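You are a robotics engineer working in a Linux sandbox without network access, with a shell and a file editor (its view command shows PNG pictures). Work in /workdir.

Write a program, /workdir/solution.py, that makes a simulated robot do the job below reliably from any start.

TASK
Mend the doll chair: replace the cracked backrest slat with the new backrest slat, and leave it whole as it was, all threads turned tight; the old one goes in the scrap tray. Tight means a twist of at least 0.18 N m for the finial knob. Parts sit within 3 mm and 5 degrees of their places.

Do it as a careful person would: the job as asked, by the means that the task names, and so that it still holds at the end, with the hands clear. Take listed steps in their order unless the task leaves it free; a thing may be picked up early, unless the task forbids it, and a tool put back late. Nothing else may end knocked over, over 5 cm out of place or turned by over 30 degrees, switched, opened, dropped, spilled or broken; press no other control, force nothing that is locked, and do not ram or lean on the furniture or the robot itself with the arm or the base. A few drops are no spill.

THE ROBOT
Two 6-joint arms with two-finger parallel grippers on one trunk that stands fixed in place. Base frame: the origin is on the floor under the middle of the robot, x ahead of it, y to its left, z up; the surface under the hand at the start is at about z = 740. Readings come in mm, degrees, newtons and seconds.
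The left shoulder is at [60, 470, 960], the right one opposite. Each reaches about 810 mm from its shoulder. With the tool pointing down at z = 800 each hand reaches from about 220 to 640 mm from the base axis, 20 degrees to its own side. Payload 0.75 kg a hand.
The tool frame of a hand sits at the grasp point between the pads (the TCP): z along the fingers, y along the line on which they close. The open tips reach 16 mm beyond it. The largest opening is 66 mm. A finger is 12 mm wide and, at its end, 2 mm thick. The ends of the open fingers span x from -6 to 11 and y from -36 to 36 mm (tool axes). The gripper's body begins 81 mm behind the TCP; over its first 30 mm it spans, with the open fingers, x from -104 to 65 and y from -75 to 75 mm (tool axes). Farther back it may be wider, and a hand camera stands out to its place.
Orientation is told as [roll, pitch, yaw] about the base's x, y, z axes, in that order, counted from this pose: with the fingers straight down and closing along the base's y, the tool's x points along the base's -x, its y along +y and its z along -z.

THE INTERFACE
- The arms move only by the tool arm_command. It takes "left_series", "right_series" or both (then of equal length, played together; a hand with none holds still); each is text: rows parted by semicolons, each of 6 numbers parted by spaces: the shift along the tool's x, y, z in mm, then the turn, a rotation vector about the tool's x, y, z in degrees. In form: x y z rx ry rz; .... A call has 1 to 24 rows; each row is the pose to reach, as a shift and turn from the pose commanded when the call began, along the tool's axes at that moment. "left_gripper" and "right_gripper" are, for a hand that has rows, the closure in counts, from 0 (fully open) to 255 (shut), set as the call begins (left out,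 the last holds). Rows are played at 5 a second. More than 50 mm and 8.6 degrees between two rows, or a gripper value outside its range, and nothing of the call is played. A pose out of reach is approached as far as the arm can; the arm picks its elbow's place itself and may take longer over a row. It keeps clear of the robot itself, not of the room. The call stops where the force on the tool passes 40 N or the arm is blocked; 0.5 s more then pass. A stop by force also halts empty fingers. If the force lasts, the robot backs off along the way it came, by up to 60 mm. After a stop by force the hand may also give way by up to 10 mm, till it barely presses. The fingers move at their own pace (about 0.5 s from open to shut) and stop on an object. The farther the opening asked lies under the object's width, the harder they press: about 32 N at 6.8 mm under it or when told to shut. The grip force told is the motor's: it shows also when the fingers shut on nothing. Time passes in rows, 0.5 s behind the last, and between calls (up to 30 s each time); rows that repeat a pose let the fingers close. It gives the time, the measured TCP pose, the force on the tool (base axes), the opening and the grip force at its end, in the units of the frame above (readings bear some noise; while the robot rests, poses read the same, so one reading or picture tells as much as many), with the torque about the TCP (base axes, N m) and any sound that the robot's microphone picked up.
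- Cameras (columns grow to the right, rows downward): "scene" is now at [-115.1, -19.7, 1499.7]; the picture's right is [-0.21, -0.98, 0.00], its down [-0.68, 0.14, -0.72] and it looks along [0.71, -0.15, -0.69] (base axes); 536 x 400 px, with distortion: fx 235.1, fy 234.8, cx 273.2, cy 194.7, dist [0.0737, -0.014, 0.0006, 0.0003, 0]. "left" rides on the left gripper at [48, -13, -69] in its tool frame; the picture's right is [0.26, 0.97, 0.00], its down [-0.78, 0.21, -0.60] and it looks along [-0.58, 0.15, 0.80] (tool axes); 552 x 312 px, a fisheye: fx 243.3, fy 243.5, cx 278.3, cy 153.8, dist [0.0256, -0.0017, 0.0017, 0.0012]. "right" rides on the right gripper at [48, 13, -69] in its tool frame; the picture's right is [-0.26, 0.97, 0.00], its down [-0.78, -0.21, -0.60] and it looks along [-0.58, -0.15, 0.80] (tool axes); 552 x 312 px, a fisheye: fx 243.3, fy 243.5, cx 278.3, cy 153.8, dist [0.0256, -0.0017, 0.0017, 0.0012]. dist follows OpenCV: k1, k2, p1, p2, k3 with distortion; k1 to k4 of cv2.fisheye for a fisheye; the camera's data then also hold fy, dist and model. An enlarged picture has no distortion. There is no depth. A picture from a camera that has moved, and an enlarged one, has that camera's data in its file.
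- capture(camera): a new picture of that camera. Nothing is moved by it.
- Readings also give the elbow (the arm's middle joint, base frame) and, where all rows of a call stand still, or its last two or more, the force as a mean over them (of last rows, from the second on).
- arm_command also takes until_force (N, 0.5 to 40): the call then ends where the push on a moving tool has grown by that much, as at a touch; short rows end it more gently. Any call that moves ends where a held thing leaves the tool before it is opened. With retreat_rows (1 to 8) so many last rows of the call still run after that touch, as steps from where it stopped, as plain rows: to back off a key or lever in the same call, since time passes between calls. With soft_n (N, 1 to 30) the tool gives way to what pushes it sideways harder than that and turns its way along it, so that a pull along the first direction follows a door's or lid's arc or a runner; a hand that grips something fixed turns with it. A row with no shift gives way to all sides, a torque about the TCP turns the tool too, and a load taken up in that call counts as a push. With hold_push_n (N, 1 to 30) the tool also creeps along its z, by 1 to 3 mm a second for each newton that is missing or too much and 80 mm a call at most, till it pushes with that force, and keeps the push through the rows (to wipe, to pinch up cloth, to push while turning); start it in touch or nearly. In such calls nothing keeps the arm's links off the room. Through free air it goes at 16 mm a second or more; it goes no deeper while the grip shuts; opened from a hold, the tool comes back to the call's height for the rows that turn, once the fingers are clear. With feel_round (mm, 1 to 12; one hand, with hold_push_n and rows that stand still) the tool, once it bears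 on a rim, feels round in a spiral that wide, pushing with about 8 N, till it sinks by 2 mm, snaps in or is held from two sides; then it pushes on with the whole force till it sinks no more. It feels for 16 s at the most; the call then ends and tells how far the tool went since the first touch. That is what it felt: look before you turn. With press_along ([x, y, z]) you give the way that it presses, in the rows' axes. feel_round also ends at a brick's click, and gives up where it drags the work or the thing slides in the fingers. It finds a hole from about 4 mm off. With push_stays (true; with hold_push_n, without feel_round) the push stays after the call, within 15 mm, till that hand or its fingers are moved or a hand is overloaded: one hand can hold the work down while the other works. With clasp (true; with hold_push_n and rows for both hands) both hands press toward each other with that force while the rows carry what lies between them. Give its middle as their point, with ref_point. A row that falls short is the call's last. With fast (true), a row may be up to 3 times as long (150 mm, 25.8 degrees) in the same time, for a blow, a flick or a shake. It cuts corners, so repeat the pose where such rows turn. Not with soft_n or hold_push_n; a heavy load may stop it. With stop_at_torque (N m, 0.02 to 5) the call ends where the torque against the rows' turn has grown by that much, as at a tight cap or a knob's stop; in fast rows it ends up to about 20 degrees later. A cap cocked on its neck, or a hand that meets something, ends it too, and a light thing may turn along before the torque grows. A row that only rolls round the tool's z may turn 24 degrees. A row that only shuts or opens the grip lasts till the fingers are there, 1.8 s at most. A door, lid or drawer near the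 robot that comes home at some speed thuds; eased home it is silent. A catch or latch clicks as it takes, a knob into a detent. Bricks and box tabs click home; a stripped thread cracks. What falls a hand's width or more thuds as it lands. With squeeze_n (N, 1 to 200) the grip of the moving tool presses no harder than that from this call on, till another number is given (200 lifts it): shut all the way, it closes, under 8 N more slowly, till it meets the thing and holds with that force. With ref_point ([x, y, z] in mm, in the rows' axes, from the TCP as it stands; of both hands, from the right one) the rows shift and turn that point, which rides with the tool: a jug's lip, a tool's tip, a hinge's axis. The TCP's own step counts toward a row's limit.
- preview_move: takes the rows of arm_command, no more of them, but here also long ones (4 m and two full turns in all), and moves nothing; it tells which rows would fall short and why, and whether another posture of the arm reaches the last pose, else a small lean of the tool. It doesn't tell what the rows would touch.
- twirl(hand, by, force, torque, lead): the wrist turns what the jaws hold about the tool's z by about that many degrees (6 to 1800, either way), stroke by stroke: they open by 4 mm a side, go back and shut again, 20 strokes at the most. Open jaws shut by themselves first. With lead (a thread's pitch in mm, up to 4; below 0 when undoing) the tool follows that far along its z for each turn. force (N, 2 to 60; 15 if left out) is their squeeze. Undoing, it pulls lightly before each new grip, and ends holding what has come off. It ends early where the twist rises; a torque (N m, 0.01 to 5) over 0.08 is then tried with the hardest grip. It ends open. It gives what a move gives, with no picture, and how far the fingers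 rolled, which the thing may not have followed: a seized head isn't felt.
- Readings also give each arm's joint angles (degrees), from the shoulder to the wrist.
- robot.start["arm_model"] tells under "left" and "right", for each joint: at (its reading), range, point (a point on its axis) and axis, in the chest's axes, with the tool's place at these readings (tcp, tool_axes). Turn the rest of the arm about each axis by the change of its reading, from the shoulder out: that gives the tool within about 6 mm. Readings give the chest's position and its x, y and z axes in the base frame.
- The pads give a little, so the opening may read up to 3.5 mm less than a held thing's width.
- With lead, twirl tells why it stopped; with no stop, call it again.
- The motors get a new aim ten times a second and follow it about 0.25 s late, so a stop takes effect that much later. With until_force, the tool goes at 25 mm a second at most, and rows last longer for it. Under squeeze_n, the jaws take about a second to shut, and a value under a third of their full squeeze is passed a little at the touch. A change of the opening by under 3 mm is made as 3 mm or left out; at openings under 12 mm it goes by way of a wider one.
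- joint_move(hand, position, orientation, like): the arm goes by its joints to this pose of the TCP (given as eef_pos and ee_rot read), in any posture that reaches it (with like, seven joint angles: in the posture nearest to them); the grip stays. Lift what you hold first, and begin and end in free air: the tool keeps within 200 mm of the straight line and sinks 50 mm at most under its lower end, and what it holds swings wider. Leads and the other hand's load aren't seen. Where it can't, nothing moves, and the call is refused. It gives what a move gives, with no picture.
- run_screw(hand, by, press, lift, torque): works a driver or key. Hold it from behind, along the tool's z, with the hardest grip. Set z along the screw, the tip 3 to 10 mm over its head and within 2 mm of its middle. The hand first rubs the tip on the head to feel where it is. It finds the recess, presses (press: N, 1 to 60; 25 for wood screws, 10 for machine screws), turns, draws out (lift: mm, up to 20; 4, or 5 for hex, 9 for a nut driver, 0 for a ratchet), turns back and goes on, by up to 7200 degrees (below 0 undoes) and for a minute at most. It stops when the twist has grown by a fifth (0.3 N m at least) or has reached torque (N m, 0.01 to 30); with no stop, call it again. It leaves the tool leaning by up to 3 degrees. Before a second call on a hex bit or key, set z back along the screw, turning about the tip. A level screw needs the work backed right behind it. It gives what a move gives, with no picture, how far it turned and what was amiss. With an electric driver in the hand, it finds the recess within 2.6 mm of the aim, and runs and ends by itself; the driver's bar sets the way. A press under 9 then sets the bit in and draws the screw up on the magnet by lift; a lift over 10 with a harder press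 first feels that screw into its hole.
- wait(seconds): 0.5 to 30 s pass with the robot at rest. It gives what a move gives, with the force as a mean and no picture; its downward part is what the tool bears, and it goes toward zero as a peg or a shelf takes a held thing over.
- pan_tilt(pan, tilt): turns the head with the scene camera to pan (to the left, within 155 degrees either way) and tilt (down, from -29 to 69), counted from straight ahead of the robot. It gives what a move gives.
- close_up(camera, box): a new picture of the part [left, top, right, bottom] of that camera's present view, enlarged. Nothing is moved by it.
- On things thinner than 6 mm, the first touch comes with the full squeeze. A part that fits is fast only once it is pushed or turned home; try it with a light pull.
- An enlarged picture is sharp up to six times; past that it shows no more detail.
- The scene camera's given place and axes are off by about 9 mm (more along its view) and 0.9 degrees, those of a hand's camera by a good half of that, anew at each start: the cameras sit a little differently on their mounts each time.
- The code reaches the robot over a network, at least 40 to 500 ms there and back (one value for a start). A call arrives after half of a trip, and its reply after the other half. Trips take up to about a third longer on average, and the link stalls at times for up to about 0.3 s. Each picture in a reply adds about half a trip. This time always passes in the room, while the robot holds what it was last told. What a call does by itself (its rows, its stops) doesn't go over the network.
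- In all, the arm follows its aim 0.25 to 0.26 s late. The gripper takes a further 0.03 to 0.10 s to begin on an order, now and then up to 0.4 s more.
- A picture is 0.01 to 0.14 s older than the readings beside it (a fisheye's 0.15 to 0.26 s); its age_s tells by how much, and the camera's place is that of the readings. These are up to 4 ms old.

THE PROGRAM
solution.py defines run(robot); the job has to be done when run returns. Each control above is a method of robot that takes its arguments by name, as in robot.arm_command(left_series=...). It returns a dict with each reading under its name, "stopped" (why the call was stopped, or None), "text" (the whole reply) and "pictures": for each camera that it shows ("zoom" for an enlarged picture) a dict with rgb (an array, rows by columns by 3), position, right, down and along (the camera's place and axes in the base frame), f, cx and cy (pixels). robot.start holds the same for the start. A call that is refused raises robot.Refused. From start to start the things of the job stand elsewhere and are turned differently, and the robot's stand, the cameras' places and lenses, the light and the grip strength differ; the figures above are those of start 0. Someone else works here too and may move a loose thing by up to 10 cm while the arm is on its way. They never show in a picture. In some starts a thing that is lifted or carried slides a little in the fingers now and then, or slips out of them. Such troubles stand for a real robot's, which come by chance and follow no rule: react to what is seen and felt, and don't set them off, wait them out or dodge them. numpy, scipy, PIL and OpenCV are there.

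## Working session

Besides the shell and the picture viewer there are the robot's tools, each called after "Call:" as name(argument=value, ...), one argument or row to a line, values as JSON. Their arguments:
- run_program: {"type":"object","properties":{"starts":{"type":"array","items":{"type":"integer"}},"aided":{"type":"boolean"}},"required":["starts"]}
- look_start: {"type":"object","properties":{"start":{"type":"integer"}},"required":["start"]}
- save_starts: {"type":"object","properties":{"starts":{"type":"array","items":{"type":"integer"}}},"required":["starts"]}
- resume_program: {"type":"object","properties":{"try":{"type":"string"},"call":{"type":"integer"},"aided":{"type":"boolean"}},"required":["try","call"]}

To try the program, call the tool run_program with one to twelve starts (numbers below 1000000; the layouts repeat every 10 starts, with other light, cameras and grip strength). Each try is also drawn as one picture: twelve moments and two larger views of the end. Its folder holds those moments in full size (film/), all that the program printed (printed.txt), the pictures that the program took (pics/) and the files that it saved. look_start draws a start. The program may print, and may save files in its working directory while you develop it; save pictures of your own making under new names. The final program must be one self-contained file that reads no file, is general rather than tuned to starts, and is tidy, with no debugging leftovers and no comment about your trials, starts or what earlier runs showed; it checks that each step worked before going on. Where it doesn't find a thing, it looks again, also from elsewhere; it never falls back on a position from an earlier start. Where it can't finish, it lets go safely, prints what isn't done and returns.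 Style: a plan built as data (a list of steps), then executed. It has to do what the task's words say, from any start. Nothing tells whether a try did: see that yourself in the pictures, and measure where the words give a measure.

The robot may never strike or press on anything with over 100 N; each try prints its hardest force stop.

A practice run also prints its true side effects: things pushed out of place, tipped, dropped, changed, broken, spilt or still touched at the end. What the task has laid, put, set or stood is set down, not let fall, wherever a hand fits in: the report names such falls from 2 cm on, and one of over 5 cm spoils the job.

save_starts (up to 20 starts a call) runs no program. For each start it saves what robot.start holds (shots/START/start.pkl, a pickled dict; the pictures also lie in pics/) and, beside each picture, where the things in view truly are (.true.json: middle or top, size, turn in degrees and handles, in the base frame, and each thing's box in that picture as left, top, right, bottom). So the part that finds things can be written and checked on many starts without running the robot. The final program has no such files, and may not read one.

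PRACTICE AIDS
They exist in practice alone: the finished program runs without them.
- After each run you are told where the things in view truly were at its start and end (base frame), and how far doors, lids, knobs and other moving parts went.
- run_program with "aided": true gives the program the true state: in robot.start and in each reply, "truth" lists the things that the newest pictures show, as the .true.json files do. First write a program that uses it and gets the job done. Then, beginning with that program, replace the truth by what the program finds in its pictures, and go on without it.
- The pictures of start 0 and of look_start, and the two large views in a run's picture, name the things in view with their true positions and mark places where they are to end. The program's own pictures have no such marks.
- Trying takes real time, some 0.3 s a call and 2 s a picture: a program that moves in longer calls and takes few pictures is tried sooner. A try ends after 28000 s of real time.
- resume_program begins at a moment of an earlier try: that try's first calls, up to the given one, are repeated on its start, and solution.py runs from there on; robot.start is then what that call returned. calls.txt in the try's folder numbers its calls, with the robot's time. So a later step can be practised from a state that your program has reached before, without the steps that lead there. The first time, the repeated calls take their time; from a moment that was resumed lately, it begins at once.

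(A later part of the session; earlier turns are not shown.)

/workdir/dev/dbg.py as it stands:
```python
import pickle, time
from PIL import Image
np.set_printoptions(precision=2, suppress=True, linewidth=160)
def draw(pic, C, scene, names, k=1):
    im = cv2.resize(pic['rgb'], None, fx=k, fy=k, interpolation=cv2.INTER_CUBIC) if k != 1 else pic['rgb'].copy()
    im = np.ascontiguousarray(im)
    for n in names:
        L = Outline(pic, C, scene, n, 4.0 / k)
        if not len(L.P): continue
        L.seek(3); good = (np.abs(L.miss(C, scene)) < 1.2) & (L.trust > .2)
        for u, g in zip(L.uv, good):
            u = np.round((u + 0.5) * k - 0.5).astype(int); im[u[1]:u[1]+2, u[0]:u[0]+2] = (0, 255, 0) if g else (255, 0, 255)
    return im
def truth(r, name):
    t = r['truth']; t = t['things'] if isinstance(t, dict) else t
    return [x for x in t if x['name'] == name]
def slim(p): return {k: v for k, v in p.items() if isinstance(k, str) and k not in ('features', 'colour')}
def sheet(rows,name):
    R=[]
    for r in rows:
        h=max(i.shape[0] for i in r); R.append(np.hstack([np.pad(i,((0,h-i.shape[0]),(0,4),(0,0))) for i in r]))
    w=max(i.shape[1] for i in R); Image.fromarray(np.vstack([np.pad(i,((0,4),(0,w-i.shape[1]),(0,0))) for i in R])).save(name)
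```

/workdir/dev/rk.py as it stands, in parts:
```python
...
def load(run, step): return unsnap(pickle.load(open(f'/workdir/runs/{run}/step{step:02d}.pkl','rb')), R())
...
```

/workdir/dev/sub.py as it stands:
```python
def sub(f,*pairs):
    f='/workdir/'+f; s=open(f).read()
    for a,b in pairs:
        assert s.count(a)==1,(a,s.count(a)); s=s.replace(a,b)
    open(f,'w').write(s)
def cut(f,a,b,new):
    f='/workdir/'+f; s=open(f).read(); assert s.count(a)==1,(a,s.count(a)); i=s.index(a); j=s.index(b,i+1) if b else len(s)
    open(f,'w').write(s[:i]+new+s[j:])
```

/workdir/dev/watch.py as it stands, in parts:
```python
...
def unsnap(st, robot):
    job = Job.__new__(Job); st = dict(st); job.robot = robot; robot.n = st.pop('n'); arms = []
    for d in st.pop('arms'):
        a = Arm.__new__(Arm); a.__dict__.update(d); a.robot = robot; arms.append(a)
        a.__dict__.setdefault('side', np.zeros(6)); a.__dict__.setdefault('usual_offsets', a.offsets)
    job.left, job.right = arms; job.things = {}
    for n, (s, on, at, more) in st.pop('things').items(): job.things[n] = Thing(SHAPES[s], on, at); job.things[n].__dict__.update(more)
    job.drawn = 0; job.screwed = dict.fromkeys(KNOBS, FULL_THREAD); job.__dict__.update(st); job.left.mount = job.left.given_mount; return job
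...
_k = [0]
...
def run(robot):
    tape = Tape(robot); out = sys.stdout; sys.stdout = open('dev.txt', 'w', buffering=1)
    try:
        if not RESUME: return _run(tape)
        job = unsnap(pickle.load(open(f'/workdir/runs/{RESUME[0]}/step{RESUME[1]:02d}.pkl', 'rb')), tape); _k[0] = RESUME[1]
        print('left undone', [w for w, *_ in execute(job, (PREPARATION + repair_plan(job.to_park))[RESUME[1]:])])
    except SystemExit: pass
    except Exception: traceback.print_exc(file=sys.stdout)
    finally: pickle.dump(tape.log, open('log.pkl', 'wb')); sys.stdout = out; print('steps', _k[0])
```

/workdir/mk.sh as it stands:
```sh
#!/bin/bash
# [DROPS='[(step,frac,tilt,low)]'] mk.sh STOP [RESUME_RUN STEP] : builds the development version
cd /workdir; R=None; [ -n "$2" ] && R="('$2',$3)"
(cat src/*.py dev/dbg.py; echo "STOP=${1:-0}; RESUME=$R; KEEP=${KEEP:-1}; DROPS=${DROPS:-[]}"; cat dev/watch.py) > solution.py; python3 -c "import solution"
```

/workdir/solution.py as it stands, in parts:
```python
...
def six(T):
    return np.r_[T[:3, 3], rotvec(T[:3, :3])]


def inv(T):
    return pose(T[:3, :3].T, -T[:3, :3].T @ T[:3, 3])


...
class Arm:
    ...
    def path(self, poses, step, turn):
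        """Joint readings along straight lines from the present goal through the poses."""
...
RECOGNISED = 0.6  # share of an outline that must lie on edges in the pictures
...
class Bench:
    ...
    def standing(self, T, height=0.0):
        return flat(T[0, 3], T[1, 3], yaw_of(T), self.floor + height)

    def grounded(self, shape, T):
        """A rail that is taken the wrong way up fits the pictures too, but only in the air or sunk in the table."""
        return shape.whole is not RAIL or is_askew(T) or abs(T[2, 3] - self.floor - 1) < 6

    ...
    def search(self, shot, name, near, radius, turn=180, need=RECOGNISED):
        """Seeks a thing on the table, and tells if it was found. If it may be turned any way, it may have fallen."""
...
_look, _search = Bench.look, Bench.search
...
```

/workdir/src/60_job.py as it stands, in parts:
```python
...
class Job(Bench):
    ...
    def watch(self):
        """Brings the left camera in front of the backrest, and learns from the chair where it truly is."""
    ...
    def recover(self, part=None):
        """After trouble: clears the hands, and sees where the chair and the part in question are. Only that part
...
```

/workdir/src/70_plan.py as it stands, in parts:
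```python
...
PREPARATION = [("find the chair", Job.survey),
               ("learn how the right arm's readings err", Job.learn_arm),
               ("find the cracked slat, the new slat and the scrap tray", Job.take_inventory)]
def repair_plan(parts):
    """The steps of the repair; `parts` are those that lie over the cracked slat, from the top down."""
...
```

Call:
resume_program(
  try="060_start92",
  call=328,
)

```text
start 92: the program ran to its end; ended at 857 s after 75 calls; force stops 0; side effects: none; picture: runs/061_start92/film.png
truly, at the start (base frame, mm): doll chair middle [387.0, -103.0, 864.0], turned -80.0 degrees; backrest slat middle [318.0, -327.0, 763.0], turned -103.0 degrees; backrest slat middle [450.0, -92.0, 937.0], turned -80.0 degrees; crest rail middle [450.0, -92.0, 977.0], turned -80.0 degrees; finial knob middle [437.0, -18.0, 998.0], turned -80.0 degrees; finial knob middle [463.0, -166.0, 998.0], turned -80.0 degrees; cracked backrest slat middle [450.0, -92.0, 891.0], turned -80.0 degrees; doll scrap top [478.0, -355.0, 744.0], turned -55.0 degrees; scrap tray middle [478.0, -355.0, 755.0], turned -55.0 degrees
truly, at the end (base frame, mm): doll chair middle [398.0, -70.0, 864.0], turned 165.0 degrees; backrest slat middle [381.0, -132.0, 891.0], turned 165.0 degrees; backrest slat middle [381.0, -132.0, 937.0], turned 165.0 degrees; crest rail middle [381.0, -133.0, 977.0], turned 165.0 degrees; finial knob middle [569.0, -475.0, 757.0], turned 159.0 degrees; finial knob middle [329.0, -466.0, 757.0], turned 114.0 degrees; cracked backrest slat middle [478.0, -354.0, 767.0], turned -145.0 degrees; doll scrap top [478.0, -355.0, 744.0], turned -55.0 degrees; scrap tray middle [478.0, -355.0, 755.0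], turned -55.0 degrees; short spacer middle [414.0, 301.0, 750.0], turned 2.0 degrees; short spacer middle [506.0, 302.0, 750.0], turned -1.0 degrees; short spacer middle [322.0, 302.0, 750.0], turned 0.0 degrees; short spacer middle [596.0, 301.0, 750.0], turned -2.0 degrees; long spacer middle [484.0, 372.0, 750.0], turned -1.0 degrees; long spacer middle [348.0, 373.0, 750.0], turned -180.0 degrees; short spacer middle [596.0, 372.0, 750.0], turned 1.0 degrees
steps 14
```

```bash
cd /workdir; grep -v "^$" runs/061_start92/dev.txt | cut -c1-200 | head -50;  KEEP=1 DROPS='[(15,0.1,0,0)]' ./mk.sh 16 060_start98 14
```

```text
  v001 c330 t702 search15 ok | rail r65/65 d[3.7 -0.5 -0.1 -0.6 -0.2 -0.1]
  v002 c333 t707 look ok | rail r188/188 d[-0.2 0.6 -1.9 0.2 -0.2 0.2]
     settle 2 [-1.   0.6 -0.5  0.2  0.1 -0.1];     sink [-1.2  0.6  0.5  0.1  0.4 -0. ] F [-1.9, 0.4, 0.5]
   [call 341 t 728.0   heard: thud ]
   DEV DROP ['rail'] at [ 555. -548. 1060.]
could not put the rail back: dev drop
    sight left 0.89
  v003 c355 t753 look FAIL | chair r23/40,s137/142,l73/81 d[5.3 -2.5 -0.6 -0. -0.1 -0. ] | rail r59/141,s29/72,l0/149 d[-0.  0.7 -6.2 -0.3 -0.6 0. ] rel[-0.  0.7 214.8 -0.3 -0.6  0. ]
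  v004 c359 t753 look FAIL | chair r23/40,s138/142,l72/79 d[5.7 -2.7 -0.5 -0. -0.1 -0. ] | rail r58/141,s30/73,l2/152 d[1.1 0.7 -6.8 -0.5 -1.  0. ] rel[1.1  0.7 214.2 -0.5 -1.  0. ]
    search15 False no guesses
  v005 c361 t765 search140 ok | rail r63/76 d[1.1 87. -1.1 -0.2 -0.2 5.6]
  v006 c364 t777 look ok | rail r57/60 d[-1.5 2.  0.1 0.  0.  0.4]
     settle 3 [-1.  -0.2  0.1  0.2 -0.  -0.4];     sink [-0.6 -1.8  5.8 -0.5 -0.1 -0. ] F [-2.6, 0.7, 8.6]
  v007 c372 t801 search15 ok | rail r63/63 d[-0.7 -5.5 2.1 0. -0.1 -2.7]
  v008 c375 t807 look ok | rail r188/188 d[0.5 0.1 -2.5 0.3 -0.2 0.1]
     settle 2 [ 0.1  0.2  0.9 -0.1 -0.3 -0.3];     sink [ 0.1  0.8  0.8  0.1  0.  -0.3] F [0.1, 0.6, 2.0]
  v009 c386 t830 look ok | chair r12/12,s153/157,l105/120 d[3.5 1.6 0.7 0.2 -0.2 0.1] | rail r112/112,s32/32,l171/179 d[0.2 0. -0.8 -0.2 0.  0. ] rel[0.1 -2.5 268.4  1.  1.2  0.5]
     settle 3 [-0.1  0.3 -0.5 -0.4 -0.   0.2];     sink [ 0.   0.8  0.2 -0.4 -0.   0.2] F [0.2, 0.3, 1.1]
  v010 c393 t841 look ok | chair r7/8,s145/157,l109/128 d[0.2 -0.7 0.2 -0.1 0. -0.1] | rail r113/113,s27/29,l171/180 d[0.2 0.1 -0. -0. -0. -0. ] rel[0.  -0.1 252.9  0.4  0.3  0.3]
     sink [-0.5  0.6 -2.9 -0.4  0.2  0.3] F [1.6, 2.0, 0.5]
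  v011 c397 t846 look ok | chair r0/4,s138/150,l104/134 d[-2.6 -0.2 -0.1 -0.1 0.  0. ] | rail r101/108,s28/32,l159/167 d[-2.6 -0. -0.1 -0.1 0.1 0. ] rel[0.5  0.2 237.  0.5  0.1  0.4]
     sink [-0.2  0.4  2.  -0.3 -0.   0. ] F [1.6, 0.4, 9.2]
  v012 c403 t855 look ok | chair r15/17,s136/145,l90/109 d[1.1 -0.5 -0.5 -0.1 0.1 0.1] | rail r130/148,s50/56,l127/135 d[0.2 0.7 0.  0.1 -0.1 -0.1] rel[0.2  0.7 221.  0.1 -0.1 -0.1]
== step 14 call 403 t 855 real 1070 
```

Call:
resume_program(
  try="060_start98",
  call=451,
)

```text
start 98: the program ran to its end; ended at 1179 s after 191 calls; force stops 0; side effects: none; picture: runs/062_start98/film.png
truly, at the start (base frame, mm): doll chair middle [412.0, -93.0, 864.0], turned -107.0 degrees; backrest slat middle [309.0, -315.0, 763.0], turned -96.0 degrees; backrest slat middle [474.0, -112.0, 937.0], turned -107.0 degrees; crest rail middle [474.0, -112.0, 977.0], turned -107.0 degrees; finial knob middle [495.0, -40.0, 998.0], turned -107.0 degrees; finial knob middle [452.0, -183.0, 998.0], turned -107.0 degrees; cracked backrest slat middle [474.0, -112.0, 891.0], turned -107.0 degrees; doll scrap top [477.0, -303.0, 744.0], turned -98.0 degrees; long spacer middle [346.0, 444.0, 750.0], turned 1.0 degrees; long spacer middle [348.0, 373.0, 750.0], turned -180.0 degrees; short spacer middle [322.0, 302.0, 750.0], turned 0.0 degrees; scrap tray middle [477.0, -303.0, 755.0], turned -98.0 degrees; long spacer middle [482.0, 443.0, 750.0], turned 179.0 degrees
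truly, at the end (base frame, mm): doll chair middle [391.0, -87.0, 864.0], turned 165.0 degrees; backrest slat middle [374.0, -149.0, 891.0], turned 165.0 degrees; backrest slat middle [374.0, -149.0, 937.0], turned 165.0 degrees; crest rail middle [374.0, -149.0, 977.0], turned 165.0 degrees; finial knob middle [328.0, -537.0, 757.0], turned 157.0 degrees; finial knob middle [302.0, -130.0, 998.0], turned -9.0 degrees; cracked backrest slat middle [480.0, -303.0, 767.0], turned -8.0 degrees; doll scrap top [477.0, -303.0, 744.0], turned -98.0 degrees; short spacer middle [414.0, 301.0, 750.0], turned 2.0 degrees; short spacer middle [506.0, 302.0, 750.0], turned -1.0 degrees; short spacer middle [322.0, 302.0, 750.0], turned 0.0 degrees; scrap tray middle [477.0, -303.0, 755.0], turned -98.0 degrees; short spacer middle [596.0, 301.0, 750.0], turned -2.0 degrees; long spacer middle [484.0, 372.0, 750.0], turned -1.0 degrees; long spacer middle [348.0, 373.0, 750.0], turned -180.0 degrees
steps 16
```

```bash
cd /workdir; grep -v "^$" runs/062_start98/dev.txt | cut -c1-200 | head -70
```

```text
  v001 c453 t825 search15 ok | right knob r30/36 d[0.6 -0.2 0.7 0.  0.1 0.4]
  v002 c456 t829 look ok | right knob r66/78 d[0.1 0.3 -0.3 -0. -0.2 -0.2]
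  v003 c457 t829 search25 FAIL | right knob r66/81 d[0.1 0.  0.1 -0.  0.1 -0. ]
     settle 3 [-0.5 -0.2 -0.5  0.2 -0.1 -0.4];     sink [-0.9  0.3  0.2  0.2  0.  -0.1] F [1.2, -0.1, 2.0]
   [call 465 t 850.1   heard: thud ]
   DEV DROP ['right knob'] at [ 386. -472. 1060.]
could not put the right knob back: dev drop
    sight left 0.8
  v004 c479 t871 look FAIL | chair r70/71,s125/128,l78/110 d[1.1 -0.8 -0.2 -0.1 -0.2 0.2] | right knob r8/68,s2/28,l10/48 d[-1.2 0.6 8.8 0.2 0.4 6.9] rel[73.8  0.6 249.8  0.2  0.4  6.9]
  v005 c483 t871 look FAIL | chair r67/67,s125/128,l78/110 d[1.2 -0.9 -0.3 -0.1 -0.2 0.2] | right knob r7/73,s2/28,l14/48 d[-1.3 1.4 5.8 -0.  0.1 6.4] rel[73.7  1.4 246.8 -0.  0.1  6.4]
  v006 c485 t879 search15 ok | right knob r30/36 d[1.1 -0.1 0.5 -0.1 0.  0.4]
  v007 c488 t884 look ok | right knob r66/78 d[-0.3 -0.3 -0.1 -0.1 -0.2 0.2]
  v008 c489 t884 search25 FAIL | right knob r66/78 d[0.1 -0.  0. -0.1 0.1 0. ]
     settle 2 [0.8 0.3 0.7 0.  0.2 0. ];     sink [0.7 0.2 0.9 0.  0.2 0.1] F [1.1, -0.9, 1.1]
   [call 495 t 899.0 STOP stopped in row 10 (right hand): the held thing left the tool; the commanded pose is now the measured one heard: thud | stopped in row 10 (right hand): the held thing left the
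could not put the right knob back: the right arm was stopped: stopped in row 10 (right hand): the held thing left the tool; the commanded pose is now the measured one
    sight left 0.81
  v009 c507 t917 look FAIL | chair r71/71,s124/127,l76/111 d[1. -0.6 -0.2 -0. -0.2 0.1] | right knob r2/63,s3/27,l13/49 d[-1.6 0.2 6.4 0.2 -0.2 0.1] rel[73.4  0.2 247.4  0.2 -0.2  0.1]
  v010 c511 t917 look FAIL | chair r70/71,s124/127,l77/111 d[1.4 -0.3 -0.4 0. -0.2 0.1] | right knob r2/64,s3/26,l14/50 d[-1.8 -0.4 6.8 0.1 0.2 -3.7] rel[73.2 -0.4 247.8  0.1  0.2 -3.7]
    search15 False no guesses
  v011 c513 t924 search140L90 ok | right knob r32/34 d[84.1  7.  0.9  0.1  0.3 179.9]
  v012 c516 t932 lookL90 ok | right knob r75/78 d[0.9 0.5 0.4 -0.1 0.1 0.4]
     settle 2 [-0.1 -0.6  0.7  0.  -0.1  0. ];     sink [-0.2 -0.1  0.1  0.1 -0.  -0.2] F [-0.2, -0.3, 1.5]
   [call 522 t 947.3 STOP stopped in row 7 (right hand): the held thing left the tool; the commanded pose is now the measured one heard: thud | stopped in row 7 (right hand): the held thing left the t
could not put the right knob back: the right arm was stopped: stopped in row 7 (right hand): the held thing left the tool; the commanded pose is now the measured one
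    sight left 0.81
  v013 c534 t967 look FAIL | chair r70/71,s125/127,l77/112 d[1.4 -0.9 0.1 -0. -0.2 0.1] | right knob r10/62,s1/25,l8/48 d[-1.4 -0.6 18.7 0.4 -0.3 6.9] rel[73.6 -0.6 259.7  0.4 -0.3  6.9]
  v014 c538 t967 look FAIL | chair r69/70,s126/128,l79/113 d[1.8 -0.7 -0.2 -0. -0.2 0.1] | right knob r12/63,s1/25,l8/48 d[-1.8 -0.6 18.8 0.6 -0.  7.9] rel[73.2 -0.6 259.8  0.6 -0.  7.9]
    search15 False no guesses
  v015 c540 t977 search140L90 ok | right knob r32/34 d[52.9  1.  1.6  0.2 -0. 177.4]
  v016 c543 t994 lookL90 ok | right knob r66/77 d[0.5 1.2 -0.2 0.1 0.  0.2]
     settle 2 [ 0.1  1.1 -0.4  0.  -0.1 -0. ];     sink [ 0.3  0.6  0.  -0.1  0.1  0.1] F [1.1, 0.4, 1.5]
    sight right 0.9
  v017 c557 t1021 lookL90 ok | chair r19/21,s128/130,l70/100 d[0.1 0.2 0.  0. -0. -0. ] | right knob r32/57,s21/21,l37/41 d[-2.8 0. -4.4 -0. -1.2 -0. ] rel[73.5 -3.8 271.4 -1.  0.  0.1]
     settle 5 [ 0.1  0.3  0.7  0.1  0.2 -0.1];     sink [-1.4  0.8 -0.3  0.1  0.3  0.6] F [0.7, 0.2, 1.4]
  v018 c566 t1036 lookL90 ok | chair r23/24,s129/131,l79/117 d[0.2 -0.1 0.3 -0. -0. -0. ] | right knob r36/54,s17/18,l31/42 d[0.3 0.  0.1 -0. -2.1 -0. ] rel[76.7 -1. 252.2 -2.2 -0.2  0.6]
     settle 3 [-0.3 -0.2  0.  -0.1  0.1 -0. ];     sink [-0.4  0.4 -0.  -0.2  0.1  0.1] F [0.6, 0.0, 1.6]
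  v019 c574 t1049 lookL90 ok | chair r21/23,s129/131,l78/115 d[-0.3 0.1 0.3 -0.  0.  0. ] | right knob r35/57,s18/20,l31/42 d[-0. -0.1 -0. -0.  0.5 -0. ] rel[75.7 -0.4 252.8  0.6 -0.  0.1]
     sink [-1.   1.2  2.1  0.4 -0.   0.6] F [-1.4, -2.6, 5.0]
  v020 c578 t1054 lookL90 ok | chair r19/23,s129/130,l81/115 d[1.3 -0.5 0.1 -0.1 0. -0.3] | right knob r35/56,s19/20,l33/42 d[0.5 -0.2 0.8 0.1 -0.7 -0.6] rel[75.1 -0.4 247.2 -0.5 -0.7  0.9]
  v021 c586 t1073 look ok | chair r67/67,s126/130,l78/111 d[0.8 -0.3 -0.3 0.1 -0.1 0. ] | right knob r57/67,s26/26,l40/48 d[0.3 -0.2 0.2 -0.3 -0.5 1.8] rel[75.3 -0.2 247.2 -0.3 -0.5  1.8]
== step 15 call 586 t 1073 real 1361 done: put the right knob back
  v022 c592 t1085 look ok | chair r64/66,s109/111 d[-0.8 1. -0.8 0. -0.1 -0.2] | right knob r58/65,s26/26 d[0.4 0.1 0.4 0.1 0.2 -0.2] rel[75.6 -0.1 247.7 -0.2 -0.3  1.5]
     settle 3 [ 0.6  0.1 -0.1 -0.1 -0.1  0.1];     sink [ 0.8  0.2 -0.2 -0.2 -0.   0.1] F [-0.2, 1.1, 2.1]
  v023 c599 t1100 look ok | right knob r65/70 d[-0.8 0.8 0.4 0.1 -0.5 2.1] ecc[-1. -0.8 4.7]
 r315:T0.05,o24.8  v024 c602 t1109 look ok | right knob r65/70 d[0.1 0.5 0.5 0. -0.6 2.3] ecc[-0.1 -0.5 4.8]
 r315:T0.05,o24.8  v025 c605 t1117 look ok | right knob r64/70 d[-0.1 0.1 0.5 -0. -0.6 3.5] ecc[-0.3 -0.2 5.4]
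 r315:T0.07,o24.8  v026 c608 t1126 look ok | right knob r65/71 d[0.6 -0.4 0.6 -0. -0.6 3.6] ecc[0.5 0.3 6.1]
 r315:T0.1,o24.8  v027 c611 t1134 look ok | right knob r62/71 d[0.4 -0.6 0.6 -0.1 -0.4 3.9] ecc[0.3 0.6 7. ]
 r315:T0.08,o24.8  v028 c614 t1142 look ok | right knob r63/71 d[0.1 -0.4 0.4 -0. -0.5 3.8] ecc[-0.  0.3 7.7]
 r315:T0.05,o24.8  v029 c617 t1150 look ok | right knob r64/71 d[-0.1 -0.7 0.5 -0.1 -0.6 3.7] ecc[-0.2 0.6 8.6]
 r180:T0.11,o24.8  v030 c620 t1156 look ok | right knob r63/70 d[-0.3 -0.4 0.5 0.1 -0.5 4.2] ecc[-0.4 0.4 9.2]
 r3:T0.07 r3:T0.08 r15:T0.07 r15:T0.1 r15:T0.08 r15:T0.09 r15:T0.11 r15:T0.2 r3:T0.23 r3:T0.25 r3:T0.27 r3:T0.32 r2:T0.33 r2:T0.34    sight left 0.81
  v031 c642 t1178 look ok | chair r72/91,s125/131,l77/95 d[-1.1 1.2 -0.4 0.  0.1 0.8] | right knob r39/51,s19/20,l37/41 d[0.1 -0.  0.3 -0.3 -0.8 2.2] rel[75.  0.1 241.3  0.6 -0.8 118.5]
== step 16 call 642 t 1178 real 1627 
```

```bash
cd /workdir; sed -n 173,190p runs/060_start98/dev.txt | cut -c1-190; ls runs/060_start98/v*.pkl | tail -12; ls runs/060_start92/v*.pkl | tail -12
python3 - <<'E'
exec(open('/workdir/dev/sub.py').read())
sub('dev/watch.py',("""        job = unsnap(pickle.load(open(f'/workdir/runs/{RESUME[0]}/step{RESUME[1]:02d}.pkl', 'rb')), tape); _k[0] = RESUME[1]
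""","""        if len(RESUME) > 2:
            job = unsnap(pickle.load(open(f'/workdir/runs/{RESUME[0]}/{RESUME[2]}.pkl', 'rb'))[0], tape); _k[0] = RESUME[1]
            job.recover(*(PREPARATION + repair_plan(job.to_park))[RESUME[1]][2:])
        else: job = unsnap(pickle.load(open(f'/workdir/runs/{RESUME[0]}/step{RESUME[1]:02d}.pkl', 'rb')), tape); _k[0] = RESUME[1]
"""))
sub('mk.sh',("""R="('$2',$3)"
""","""R="('$2',$3${4:+,'$4'})"
"""))
E
cat mk.sh
```

```text
could not put the right knob back: the right arm was stopped: stopped in row 10 (right hand): the held thing left the tool; the commanded pose is now the measured one
    sight left 0.85
  v089 c508 t915 look FAIL | chair r66/66,s125/127,l75/108 d[1.1 -0.5 -0.2 -0.1 -0.2 0.1] | right knob r1/66,s1/27,l14/49 d[-1.4 -0.1 5.8 -0.1 0.3 -2.8] rel[73.6 -0.1 246.8 -0.1  0.3 -2.8]
  v090 c512 t915 look FAIL | chair r66/66,s125/127,l76/109 d[1.2 -0.5 -0.4 -0.1 -0.3 0.2] | right knob r7/71,s2/28,l11/48 d[-1.3 1.8 5.1 0.1 0.6 8. ] rel[73.7  1.8 246.1  0.1  0.6  8. ]
    search15 False no guesses
  v091 c514 t922 search140 ok | right knob r21/31 d[54.6 3.3 -0.8 0.1 -0. -0.6]
  v092 c517 t930 look FAIL | right knob r31/76 d[0.2 -0.7 0.7 0.1 0.1 1.1]
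  v093 c518 t930 search25 FAIL | right knob r30/32 d[-51.4 44.2  1.  0.  -0.1  1.6]
could not put the right knob back: the right knob is not where it should be
    sight left 0.81
  v094 c528 t954 search15 ok | right knob r23/31 d[0.3 -1.3 -0. -0.  0.1 -0.1]
  v095 c531 t958 look FAIL | right knob r29/77 d[-0.3 0.4 0.8 0.  0.2 1.4]
  v096 c532 t958 search25 FAIL | right knob r20/29 d[-52.5 45.2  0.8  0.  -0.1 33. ]
could not put the right knob back: the right knob is not where it should be
    sight left 0.82
  v097 c542 t982 search15 ok | right knob r26/32 d[0.2 0.2 -0.2 -0. -0.  0.8]
  v098 c545 t986 look FAIL | right knob r27/78 d[-0.2 0.5 0.2 0.1 0.2 1.2]
  v099 c546 t986 search25 FAIL | right knob r20/28 d[-52.8 45.4  0.3 -0.  0. -12. ]
runs/060_start98/v085.pkl
runs/060_start98/v088.pkl
runs/060_start98/v089.pkl
runs/060_start98/v090.pkl
runs/060_start98/v092.pkl
runs/060_start98/v093.pkl
runs/060_start98/v095.pkl
runs/060_start98/v096.pkl
runs/060_start98/v098.pkl
runs/060_start98/v099.pkl
runs/060_start98/v101.pkl
runs/060_start98/v102.pkl
runs/060_start92/v065.pkl
runs/060_start92/v066.pkl
runs/060_start92/v069.pkl
runs/060_start92/v071.pkl
runs/060_start92/v072.pkl
runs/060_start92/v075.pkl
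runs/060_start92/v078.pkl
runs/060_start92/v079.pkl
runs/060_start92/v082.pkl
runs/060_start92/v084.pkl
runs/060_start92/v086.pkl
runs/060_start92/v087.pkl
#!/bin/bash
# [DROPS='[(step,frac,tilt,low)]'] mk.sh STOP [RESUME_RUN STEP] : builds the development version
cd /workdir; R=None; [ -n "$2" ] && R="('$2',$3${4:+,'$4'})"
(cat src/*.py dev/dbg.py; echo "STOP=${1:-0}; RESUME=$R; KEEP=${KEEP:-1}; DROPS=${DROPS:-[]}"; cat dev/watch.py) > solution.py; python3 -c "import solution"
```

```bash
cd /workdir; KEEP=1 ./mk.sh 15 060_start98 14 v090
```

```text
(no output)
```

Call:
resume_program(
  try="060_start98",
  call=512,
)

```text
start 98: the program ran to its end; ended at 1697 s after 195 calls; force stops 0; side effects: doll finial1 on the floor; picture: runs/063_start98/film.png
truly, at the start (base frame, mm): doll chair middle [412.0, -93.0, 864.0], turned -107.0 degrees; backrest slat middle [309.0, -315.0, 763.0], turned -96.0 degrees; backrest slat middle [474.0, -112.0, 937.0], turned -107.0 degrees; crest rail middle [474.0, -112.0, 977.0], turned -107.0 degrees; finial knob middle [495.0, -40.0, 998.0], turned -107.0 degrees; finial knob middle [452.0, -183.0, 998.0], turned -107.0 degrees; cracked backrest slat middle [474.0, -112.0, 891.0], turned -107.0 degrees; doll scrap top [477.0, -303.0, 744.0], turned -98.0 degrees; long spacer middle [346.0, 444.0, 750.0], turned 1.0 degrees; long spacer middle [348.0, 373.0, 750.0], turned -180.0 degrees; short spacer middle [322.0, 302.0, 750.0], turned 0.0 degrees; scrap tray middle [477.0, -303.0, 755.0], turned -98.0 degrees; long spacer middle [482.0, 443.0, 750.0], turned 179.0 degrees
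truly, at the end (base frame, mm): doll chair middle [391.0, -86.0, 864.0], turned 165.0 degrees; backrest slat middle [375.0, -148.0, 891.0], turned 165.0 degrees; backrest slat middle [375.0, -148.0, 937.0], turned 165.0 degrees; crest rail middle [375.0, -148.0, 977.0], turned 165.0 degrees; finial knob middle [328.0, -537.0, 757.0], turned 157.0 degrees; cracked backrest slat middle [480.0, -303.0, 767.0], turned -8.0 degrees; doll scrap top [477.0, -303.0, 744.0], turned -98.0 degrees; short spacer middle [414.0, 301.0, 750.0], turned 2.0 degrees; short spacer middle [506.0, 302.0, 750.0], turned -1.0 degrees; short spacer middle [322.0, 302.0, 750.0], turned 0.0 degrees; short spacer middle [596.0, 301.0, 750.0], turned -2.0 degrees; scrap tray middle [477.0, -303.0, 755.0], turned -98.0 degrees; long spacer middle [484.0, 372.0, 750.0], turned -1.0 degrees; long spacer middle [348.0, 373.0, 750.0], turned -180.0 degrees
steps 14
```

```bash
cd /workdir; grep -v "^$" runs/063_start98/dev.txt | cut -c1-200 | head -70
```

```text
    sight left 0.85
  v001 c523 t938 look FAIL | chair r95/96,s129/131,l78/112 d[0.8 0.6 -0.4 0. -0.1 -0. ] | right knob r0/26,s0/25,l13/48 d[-1.2 0.7 2.8 0.1 0.1 -1.9] rel[73.8  0.7 243.8  0.1  0.1 -1.9]
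  v002 c527 t938 look FAIL | chair r94/95,s129/131,l77/111 d[0.8 -0. -1.5 -0. -0.1 0.1] | right knob r0/25,s2/26,l14/48 d[-1.5 -0.  2.9 -0.1 0.1 4.1] rel[73.5 -0. 243.9 -0.1  0.1  4.1]
    search15 False no guesses
  v003 c529 t944 search140L128 FAIL | right knob r4/25 d[17.8 83.2 0.  0.  0. 15.4]
  v004 c531 t952 search380L180 FAIL | right knob s4/6 d[-128.8 388.3  -0.  -0.   0.  82.7]
  v005 c533 t968 search260 FAIL | right knob r15/19 d[-130.4 388.5  -0.1  0.   0.  18.5]
  v006 c535 t980 search260 FAIL | right knob r5/12 d[-377.6  35.1  0.   0.  -0.  24.9]
  v007 c537 t988 search260L128 FAIL | right knob r6/16 d[-122.9  93.7  4.  -0.  -0.   0.8]
  v008 c539 t998 search260 FAIL | right knob r13/23 d[-122.3  92.3  4.   0.  -0.  74.2]
  v009 c542 t1016 search260L160 FAIL | right knob r9/25 d[-133.9 177.5  4.   0.  -0.   9.5]
could not put the right knob back: the right knob is nowhere to be seen
    sight left 0.82
  v010 c553 t1050 look FAIL | chair r71/73,s126/128,l76/107 d[1.8 -0.1 -0.2 0.1 -0.3 0.1] | right knob r0/56,s2/26,l13/49 d[-1.9 -0.7 6.4 -0.2 0.3 -1.2] rel[73.1 -0.7 247.4 -0.2  0.3 -1.2]
  v011 c557 t1050 look FAIL | chair r70/73,s126/128,l77/108 d[1.8 -0.2 -0.5 0. -0.3 0.1] | right knob r0/56,s1/26,l14/48 d[-2. -0.9 6.2 0.  0.3 -2. ] rel[73.  -0.9 247.2  0.  0.3 -2. ]
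  v012 c559 t1056 search15 FAIL | right knob r4/5 d[-4.8 -23.5  0.  0.  -0. -16. ]
  v013 c559 t1056 search140L90 FAIL | right knob r12/28 d[-122.3  90.3  4.  -0.   0.  21.4]
  v014 c561 t1064 search380L180 FAIL | right knob s2/5 d[-134.6 175.8  4.  -0.   0.  112.7]
  v015 c563 t1079 search260L160 FAIL | right knob r12/17 d[-129.6 389.5  -0.  -0.   0.1  63.2]
  v016 c565 t1090 search260 FAIL | right knob r16/16 d[-130.1 388.4  -0.   0.  -0.  10.8]
  v017 c567 t1102 search260 FAIL | right knob r9/23 d[-122.4  93.4  4.  -0.  -0.  19.5]
  v018 c569 t1113 search260 FAIL | right knob r11/23 d[-133.2 175.7  4.  -0.   0.  104.7]
  v019 c572 t1132 search260 FAIL | right knob r15/15 d[-129.4 386.8  -0.   0.  -0.  -78.4]
could not put the right knob back: the right knob is nowhere to be seen
    sight left 0.82
  v020 c583 t1171 look FAIL | chair r70/71,s126/128,l77/109 d[1.2 -0.8 -0.1 -0.1 -0.2 0.1] | right knob r7/76,s4/28,l8/48 d[-0.2 1.9 9. -0.1 -0.4 7.5] rel[74.8  1.9 250.  -0.1 -0.4  7.5]
  v021 c587 t1171 look FAIL | chair r68/70,s126/128,l75/108 d[1.7 -0.8 -0.4 -0. -0.3 0.1] | right knob r12/64,s1/26,l7/48 d[-1.8 -0.7 17.8 0.1 0.3 7.7] rel[73.2 -0.7 258.8  0.1  0.3  7.7]
  v022 c589 t1178 search15 FAIL | right knob r4/4 d[-4.3 -22.  0.  -0.  -0.  -2.4]
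  v023 c589 t1178 search140L128 FAIL | right knob r10/27 d[-121.1  89.6  4.  -0.   0.  160.9]
  v024 c591 t1186 search380L180 FAIL | right knob s4/7 d[-119.6  92.9  4.   0.  -0.  105.2]
  v025 c593 t1202 search260L180 FAIL | right knob r13/15 d[-130.3 390.6  0.  -0.1  -0.   9.1]
  v026 c595 t1216 search260 FAIL | right knob r15/15 d[-129.8 388.5  -0.   0.   0.  28.4]
  v027 c597 t1227 search260L128 FAIL | right knob r6/16 d[-126.  90.9  4.  -0.  -0.  26.2]
  v028 c599 t1238 search260 FAIL | right knob r11/22 d[-133.5 176.   4.   0.  -0.  87.7]
  v029 c602 t1257 search260 FAIL | right knob r12/12 d[-129.8 387.5  -0.  -0.  -0.  -85.5]
could not put the right knob back: the right knob is nowhere to be seen
    sight left 0.83
  v030 c613 t1298 look FAIL | chair r65/65,s126/128,l74/109 d[1.1 -1.1 -0.1 -0.1 -0.2 0.1] | right knob r8/76,s1/27,l6/48 d[0.2 0.4 11. -0.3 -0.6 8. ] rel[75.2  0.4 252.  -0.3 -0.6  8. ]
  v031 c617 t1298 look FAIL | chair r65/65,s126/128,l75/110 d[1.6 -0.6 -0.2 -0. -0.2 0.2] | right knob r8/69,s2/28,l6/48 d[0.3 0.7 10.8 -0.3 -0.3 8.2] rel[75.3  0.7 251.8 -0.3 -0.3  8.2]
  v032 c619 t1305 search15 FAIL | right knob d[-5.2 -22.  0.  -0.  -0.  -0.4]
  v033 c619 t1305 search140L128 FAIL | right knob r9/25 d[-122.6  88.5  4.   0.   0.  169. ]
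  v034 c621 t1314 search380L180 FAIL | right knob s3/6 d[-134.4 178.1  4.   0.   0.  114.9]
  v035 c623 t1332 search260L180 FAIL | right knob r12/14 d[-130.3 391.1  0.  -0.  -0.   6.8]
  v036 c625 t1347 search260 FAIL | right knob r14/16 d[-130.2 388.4  -0.1  0.   0.  18.1]
  v037 c627 t1360 search260L128 FAIL | right knob r7/15 d[-132.8 174.6  4.   0.  -0.  118.3]
  v038 c629 t1372 search260L160 FAIL | right knob r10/23 d[-123.5  92.1  4.   0.   0. -165.9]
  v039 c632 t1392 search260 FAIL | right knob r14/14 d[-129.8 387.  -0.  -0.  -0.  -84.3]
could not put the right knob back: the right knob is nowhere to be seen
    sight left 0.87
  v040 c643 t1431 look FAIL | chair r69/71,s126/128,l79/103 d[1.6 -0.8 -0.2 0. -0.3 0.1] | right knob r11/63,s0/27,l2/48 d[-0.7 0. 19.8 -0.3 0.2 8.3] rel[74.3  0. 260.8 -0.3  0.2  8.3]
  v041 c647 t1431 look FAIL | chair r69/71,s126/128,l78/101 d[2. -0.4 -0.5 0. -0.3 0.2] | right knob r10/65,s1/27,l3/48 d[-0.7 -0.2 19.9 -0.  0.1 7.6] rel[74.3 -0.2 260.9 -0.  0.1  7.6]
  v042 c649 t1437 search15 FAIL | right knob d[-5.5 -22.  0.  -0.  0.  7.4]
  v043 c649 t1437 search140L128 FAIL | right knob r11/26 d[-121.7  89.9  4.  -0.   0.  159.9]
  v044 c651 t1446 search380L180 FAIL | right knob s3/5 d[-129.9 174.7  4.  -0.   0.  112.2]
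  v045 c653 t1462 search260L160 FAIL | right knob r13/14 d[-129.6 390.   0.  -0.1  0.  100. ]
  v046 c655 t1477 search260 FAIL | right knob r16/17 d[-129.9 388.2  0.   0.  -0.   7. ]
  v047 c657 t1490 search260 FAIL | right knob r8/21 d[-123.2  92.6  4.  -0.  -0.  17.4]
  v048 c659 t1502 search260L160 FAIL | right knob r11/23 d[-123.8  92.1  4.   0.   0. -164.8]
  v049 c662 t1523 search260 FAIL | right knob r13/13 d[-129.6 387.6  -0.   0.  -0.  -85. ]
could not put the right knob back: the right knob is nowhere to be seen
    sight left 0.81
  v050 c673 t1564 look FAIL | chair r74/74,s125/127,l78/112 d[1.6 -0.8 -0.4 -0.1 -0.3 0.1] | right knob r8/72,s0/26,l13/48 d[-0.4 0.8 6.3 0.1 -0.2 7. ] rel[74.6  0.8 247.3  0.1 -0.2  7. ]
  v051 c677 t1564 look FAIL | chair r74/74,s125/127,l77/111 d[1.8 -1. -0.5 -0.1 -0.3 0.2] | right knob r9/71,s0/27,l13/48 d[-0.5 0.8 6.4 0.1 -0.3 7.3] rel[74.5  0.8 247.4  0.1 -0.3  7.3]
  v052 c679 t1570 search15 FAIL | right knob r4/4 d[-5.1 -21.7  0.  0.  -0.  0.2]
  v053 c679 t1570 search140L90 FAIL | right knob r13/29 d[-122.3  90.4  4.  -0.   0.  19.5]
  v054 c681 t1579 search380L180 FAIL | right knob s4/7 d[-119.7  92.9  4.   0.  -0.  105.2]
  v055 c683 t1596 search260L160 FAIL | right knob r13/15 d[-129.5 389.6  0.  -0.1  0.  99. ]
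  v056 c685 t1611 search260 FAIL | right knob r16/17 d[-130.6 388.1  -0.   0.   0.   6.2]
  v057 c687 t1623 search260L90 FAIL | right knob r6/15 d[-120.3  99.   4.   0.   0. -101. ]
  v058 c689 t1635 search260L160 FAIL | right knob r11/24 d[-133.4 175.9  4.   0.  -0. -172.5]
```

```bash
cd /workdir; cat > dev/cf.py <<'E'
import sys, pickle, time, numpy as np
sys.path.insert(0,'/workdir')
import solution as S
from solution import *
class R: n=0; t=0
for v in sys.argv[2:]:
    st,shots,names,before=pickle.load(open(f'/workdir/runs/{sys.argv[1]}/{v}.pkl','rb'))
    job=unsnap(st,R()); name=names[-1]; th=job.things[name]; th.at=before[name]; near=job.standing(th.at); t=time.time()
    was=th.shape.tip
    ok=S._search(job,shots[0],name,near,25,180,RECOGNISED)
    print(v,name,'was',was,'->',ok,th.shape.tip,six(inv(near)@th.at).round(1),round(time.time()-t,1),'s')
E
python3 dev/cf.py 060_start98 v093 v096 v099 v102; python3 dev/cf.py 060_start92 v072 v075 v079 v082 v087; python3 dev/cf.py 059_start80 v002 v008 v012
echo; for d in runs/0[3-6]*_start*; do f=$d/printed.txt; [ -f $d/dev.txt ] && f=$d/dev.txt; n=$(grep -c "could not.*held thing left" $f); [ $n -gt 0 ] && echo "$(basename $d) slips=$n devdrops=$(grep -c 'DEV DROP' $f) notdone=$(grep -c '^not done' $f) $(grep -o 'could not [a-z ]*: .*held thing left' $f | sed -E 's/could not ([a-z ]*):.*row ([0-9]+).*/\1 r\2;/' | tr '\n' ' ')"; done
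```

```text
v093 right knob was 0 -> True 180 [-0.  -0.7  0.7  0.1 -0.1  0.5] 2.3 s
v096 right knob was 0 -> True 180 [-0.4  0.6  1.   0.1 -0.1  0.9] 2.2 s
v099 right knob was 0 -> True 180 [-0.6  0.5  1.  -0.  -0.1  0.9] 1.9 s
v102 right knob was 0 -> True 180 [-0.   0.8  0.8  0.1 -0.1  2.1] 2.0 s
v072 rail was 180 -> True 0 [ 2.5  0.5 -0.9  0.2  0.2  0.1] 1.3 s
v075 rail was 180 -> True 0 [-14.    0.4  -1.4   0.2   0.3  -0. ] 1.5 s
v079 rail was 180 -> True 0 [-0.2  1.1 -2.  -0.  -0.  -0. ] 1.5 s
v082 rail was 180 -> True 0 [-12.9   0.8  -1.6   0.3   0.2   0.1] 1.4 s
v087 rail was 180 -> True 0 [ 0.3  1.  -2.1  0.  -0.1 -0.1] 1.4 s
v002 rail was 0 -> True 180 [-2.8 -0.9  0.   0.1  1.6  0. ] 1.8 s
v008 rail was 148 -> True 90 [-0.7 15.8 -0.4  0.3  0.1  0.3] 1.3 s
v012 rail was 90 -> True 90 [ 0.7  0.1  0.1  0.2 -0.   0. ] 1.4 s

031_start26 slips=1 devdrops=1 notdone=0 see how things stand r5; 
032_start26 slips=1 devdrops=3 notdone=0 put the right knob back r7; 
033_start26 slips=1 devdrops=0 notdone=0 fit the new slat r1; 
034_start34 slips=1 devdrops=0 notdone=0 put the left knob back r10; 
034_start45 slips=1 devdrops=0 notdone=0 fit the new slat r9; 
035_start56 slips=2 devdrops=0 notdone=0 lay the sound slat aside r7; put the rail back r9; 
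035_start58 slips=1 devdrops=0 notdone=4 put the right knob back r9; 
036_start58 slips=1 devdrops=0 notdone=0 put the right knob back r9; 
042_start58 slips=1 devdrops=0 notdone=0 put the right knob back r10; 
046_start68 slips=1 devdrops=0 notdone=0 put the right knob back r5; 
046_start69 slips=1 devdrops=0 notdone=0 put the right knob back r8; 
049_start74 slips=1 devdrops=0 notdone=0 put the rail back r10; 
049_start77 slips=4 devdrops=0 notdone=0 lay the rail aside r8; lay the rail aside r6; put the sound slat back r8; put the right knob back r9; 
050_start91 slips=1 devdrops=0 notdone=0 put the right knob back r13; 
051_start89 slips=1 devdrops=2 notdone=13 lay the right knob aside r8; 
060_start93 slips=1 devdrops=0 notdone=15 lay the left knob aside r7; 
060_start98 slips=2 devdrops=3 notdone=6 put the rail back r5; put the right knob back r10; 
062_start98 slips=2 devdrops=1 notdone=0 put the right knob back r10; put the right knob back r7; 
```

```bash
cd /workdir; cat dev/rk.py | head -60; cat > dev/fp.py <<'E'
import sys, pickle, re, glob, os, numpy as np
sys.path.insert(0,'/workdir')
import solution as S
from solution import *
from multiprocessing import Pool
class R: n=0; t=0
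def one(a):
    run,v,line=a
    try:
        st,shots,names,before=pickle.load(open(f'{run}/{v}.pkl','rb'))
        job=unsnap(st,R()); name=names[-1]; th=job.things[name]
        if th.on!='table' or shots[0][0]!='right' or not job.maps: return None
        near=job.standing(th.at); was=th.shape.tip; g=job.grounded(th.shape,th.at); z=th.at[2,3]-job.floor
        ok=S._search(job,shots[0],name,near,25,180,RECOGNISED)
        return (os.path.basename(run),v,name,was,bool(ok),th.shape.tip,bool(g),round(z,1))
    except Exception as e: return ('ERR',run,v,repr(e)[:80])
jobs=[]
for run in sorted(glob.glob('/workdir/runs/0[3-6]*_start*')):
    if not os.path.exists(run+'/dev.txt'): continue
    for l in open(run+'/dev.txt'):
        m=re.search(r'(v\d+) c\d+ t\d+ (look ok|search25 \w+) \| (left knob|right knob|rail) r\d+/\d+ d',l)
        if m and 'ecc' not in l and os.path.exists(f'{run}/{m[1]}.pkl'): jobs.append((run,m[1],l))
print(len(jobs))
with Pool(os.cpu_count()) as p: res=[r for r in p.map(one,jobs[::max(1,len(jobs)//160)]) if r]
print(len(res),'checked'); 
for r in res:
    if r[0]=='ERR' or r[3]!=r[5] or not r[6]: print(r)
E
nproc; OMP_NUM_THREADS=1 timeout 560 python3 dev/fp.py
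```

```text
import sys, pickle, numpy as np, traceback, collections
sys.path.insert(0,'/workdir')
import solution as S
from solution import *
from multiprocessing import Pool
class R: n=0
def load(run, step): return unsnap(pickle.load(open(f'/workdir/runs/{run}/step{step:02d}.pkl','rb')), R())
def play(self, rows, opening=None):
    self.q=np.array(rows[-1])-self.lead; self.pose=self.chain(self.q+self.offsets)[0]
Arm.play=play; Arm.settle=S._settle; Arm.sink=S._sink; Arm.travel=S._travel; Arm.grip=lambda s,o:None
Job.confirm=lambda s,n:None; Job.holds=lambda s,n:True; Job.look=lambda s,*a,**k:1.0
def sight(s,name):
    s.face(name); s.right.travel(s.vantage(s.where(name) @ s.things[name].shape.grip))
Job.sight=sight
_rake=Job.rake
def rake(s,n): s.log.append('rake'); _rake(s,n); th=s.things[n]; th.shape=RAIL.stances[1] if th.shape.tip==180 else th.shape
Job.rake=rake
def dc(s,to):
    if to!=s.drawn: s.log.append('draw'); s.things['chair'].at=s.things['chair'].at@shift(y=s.drawn-to); s.drawn=to
Job.draw_chair=dc
_take=Job.take
def take(s,n,g): s.log.append('take'); _take(s,n,g)
Job.take=take
def one(a):
    run,name,st,seed,mode=a
    job=load(run,{'rail':13,'sound slat':12,'left knob':16}[name]); rng=np.random.default_rng(seed); job.log=[]
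    th=job.things[name]; th.shape=th.shape.whole.stances[st]; W=th.at
    for _ in range(500):
        if mode=='moved':
            b=rng.uniform(0,2*np.pi); r=rng.uniform(40,100); th.at=flat(W[0,3]+r*np.cos(b),W[1,3]+r*np.sin(b),yaw_of(W)+rng.uniform(-10,10),job.floor)
        else: th.at=flat(rng.uniform(280,640),rng.uniform(-680,-380),rng.uniform(0,360),job.floor)
        p=xf(th.at,th.shape.skin)
        if clearance(p,job.obstacles(job.others(name)))>3 and job.margin('table',p)>10: break
    P=th.at.copy(); wall=job.margin('room',P[None,:3,3])
    try: job.pick(name); r='ok:'+'+'.join(job.log[:-1])
    except Trouble as e:
        tb=traceback.extract_tb(sys.exc_info()[2]); r='FAIL:'+'+'.join(job.log)+':'+'>'.join(f.name for f in tb[2:] if f.name not in('move','path'))
    return (name,st,mode),r,f'{run[-2:]}({P[0,3]:.0f},{P[1,3]:.0f},{yaw_of(P):.0f},w{wall:.0f})'
if __name__=='__main__':
    N=int(sys.argv[1]); kinds=[('rail',0,'moved'),('sound slat',0,'moved'),('left knob',0,'moved'),('rail',0,'any'),('rail',1,'any'),('rail',2,'any'),('sound slat',1,'any'),('left knob',1,'any')]
    res=Pool(8).map(one,[(f'050_start{80+k%10}',n,st,k,m) for n,st,m in kinds for k in range(N)],chunksize=2)
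    for key in kinds:
        rs=[r for r in res if r[0]==key]; c=collections.Counter(r[1] for r in rs)
        print(key,{k:v for k,v in c.items() if k.startswith('ok')})
        for k,v in c.items():
            if k.startswith('FAIL'): print('    ',v,k,*[r[2] for r in rs if r[1]==k][:3])
2
206
206 checked
('036_start58', 'v010', 'right knob', 0, True, 160, True, np.float64(-0.1))
('036_start58', 'v013', 'right knob', 0, True, 160, True, np.float64(-0.2))
('036_start58', 'v016', 'right knob', 0, True, 160, True, np.float64(-0.2))
('036_start58', 'v019', 'right knob', 0, True, 160, True, np.float64(0.1))
('036_start58', 'v022', 'right knob', 0, True, 160, True, np.float64(-0.1))
('051_start88', 'v062', 'rail', 0, True, 148, True, np.float64(0.0))
('051_start88', 'v070', 'rail', 0, True, 148, True, np.float64(0.3))
('056_start80', 'v002', 'rail', 0, True, 180, False, np.float64(9.2))
('057_start80', 'v002', 'rail', 0, True, 180, False, np.float64(9.2))
('057_start80', 'v023', 'rail', 0, True, 90, True, np.float64(9.6))
('057_start80', 'v035', 'rail', 0, True, 90, True, np.float64(9.0))
('057_start80', 'v040', 'rail', 0, True, 90, True, np.float64(0.1))
('057_start80', 'v041', 'rail', 0, True, 90, True, np.float64(0.1))
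('058_start80', 'v002', 'rail', 0, True, 180, False, np.float64(9.2))
('059_start80', 'v002', 'rail', 0, True, 180, False, np.float64(9.2))
('060_start98', 'v093', 'right knob', 0, True, 180, True, np.float64(-0.4))
('060_start98', 'v096', 'right knob', 0, True, 180, True, np.float64(-0.2))
('060_start98', 'v099', 'right knob', 0, True, 180, True, np.float64(-0.2))
('060_start98', 'v102', 'right knob', 0, True, 180, True, np.float64(-0.2))
```

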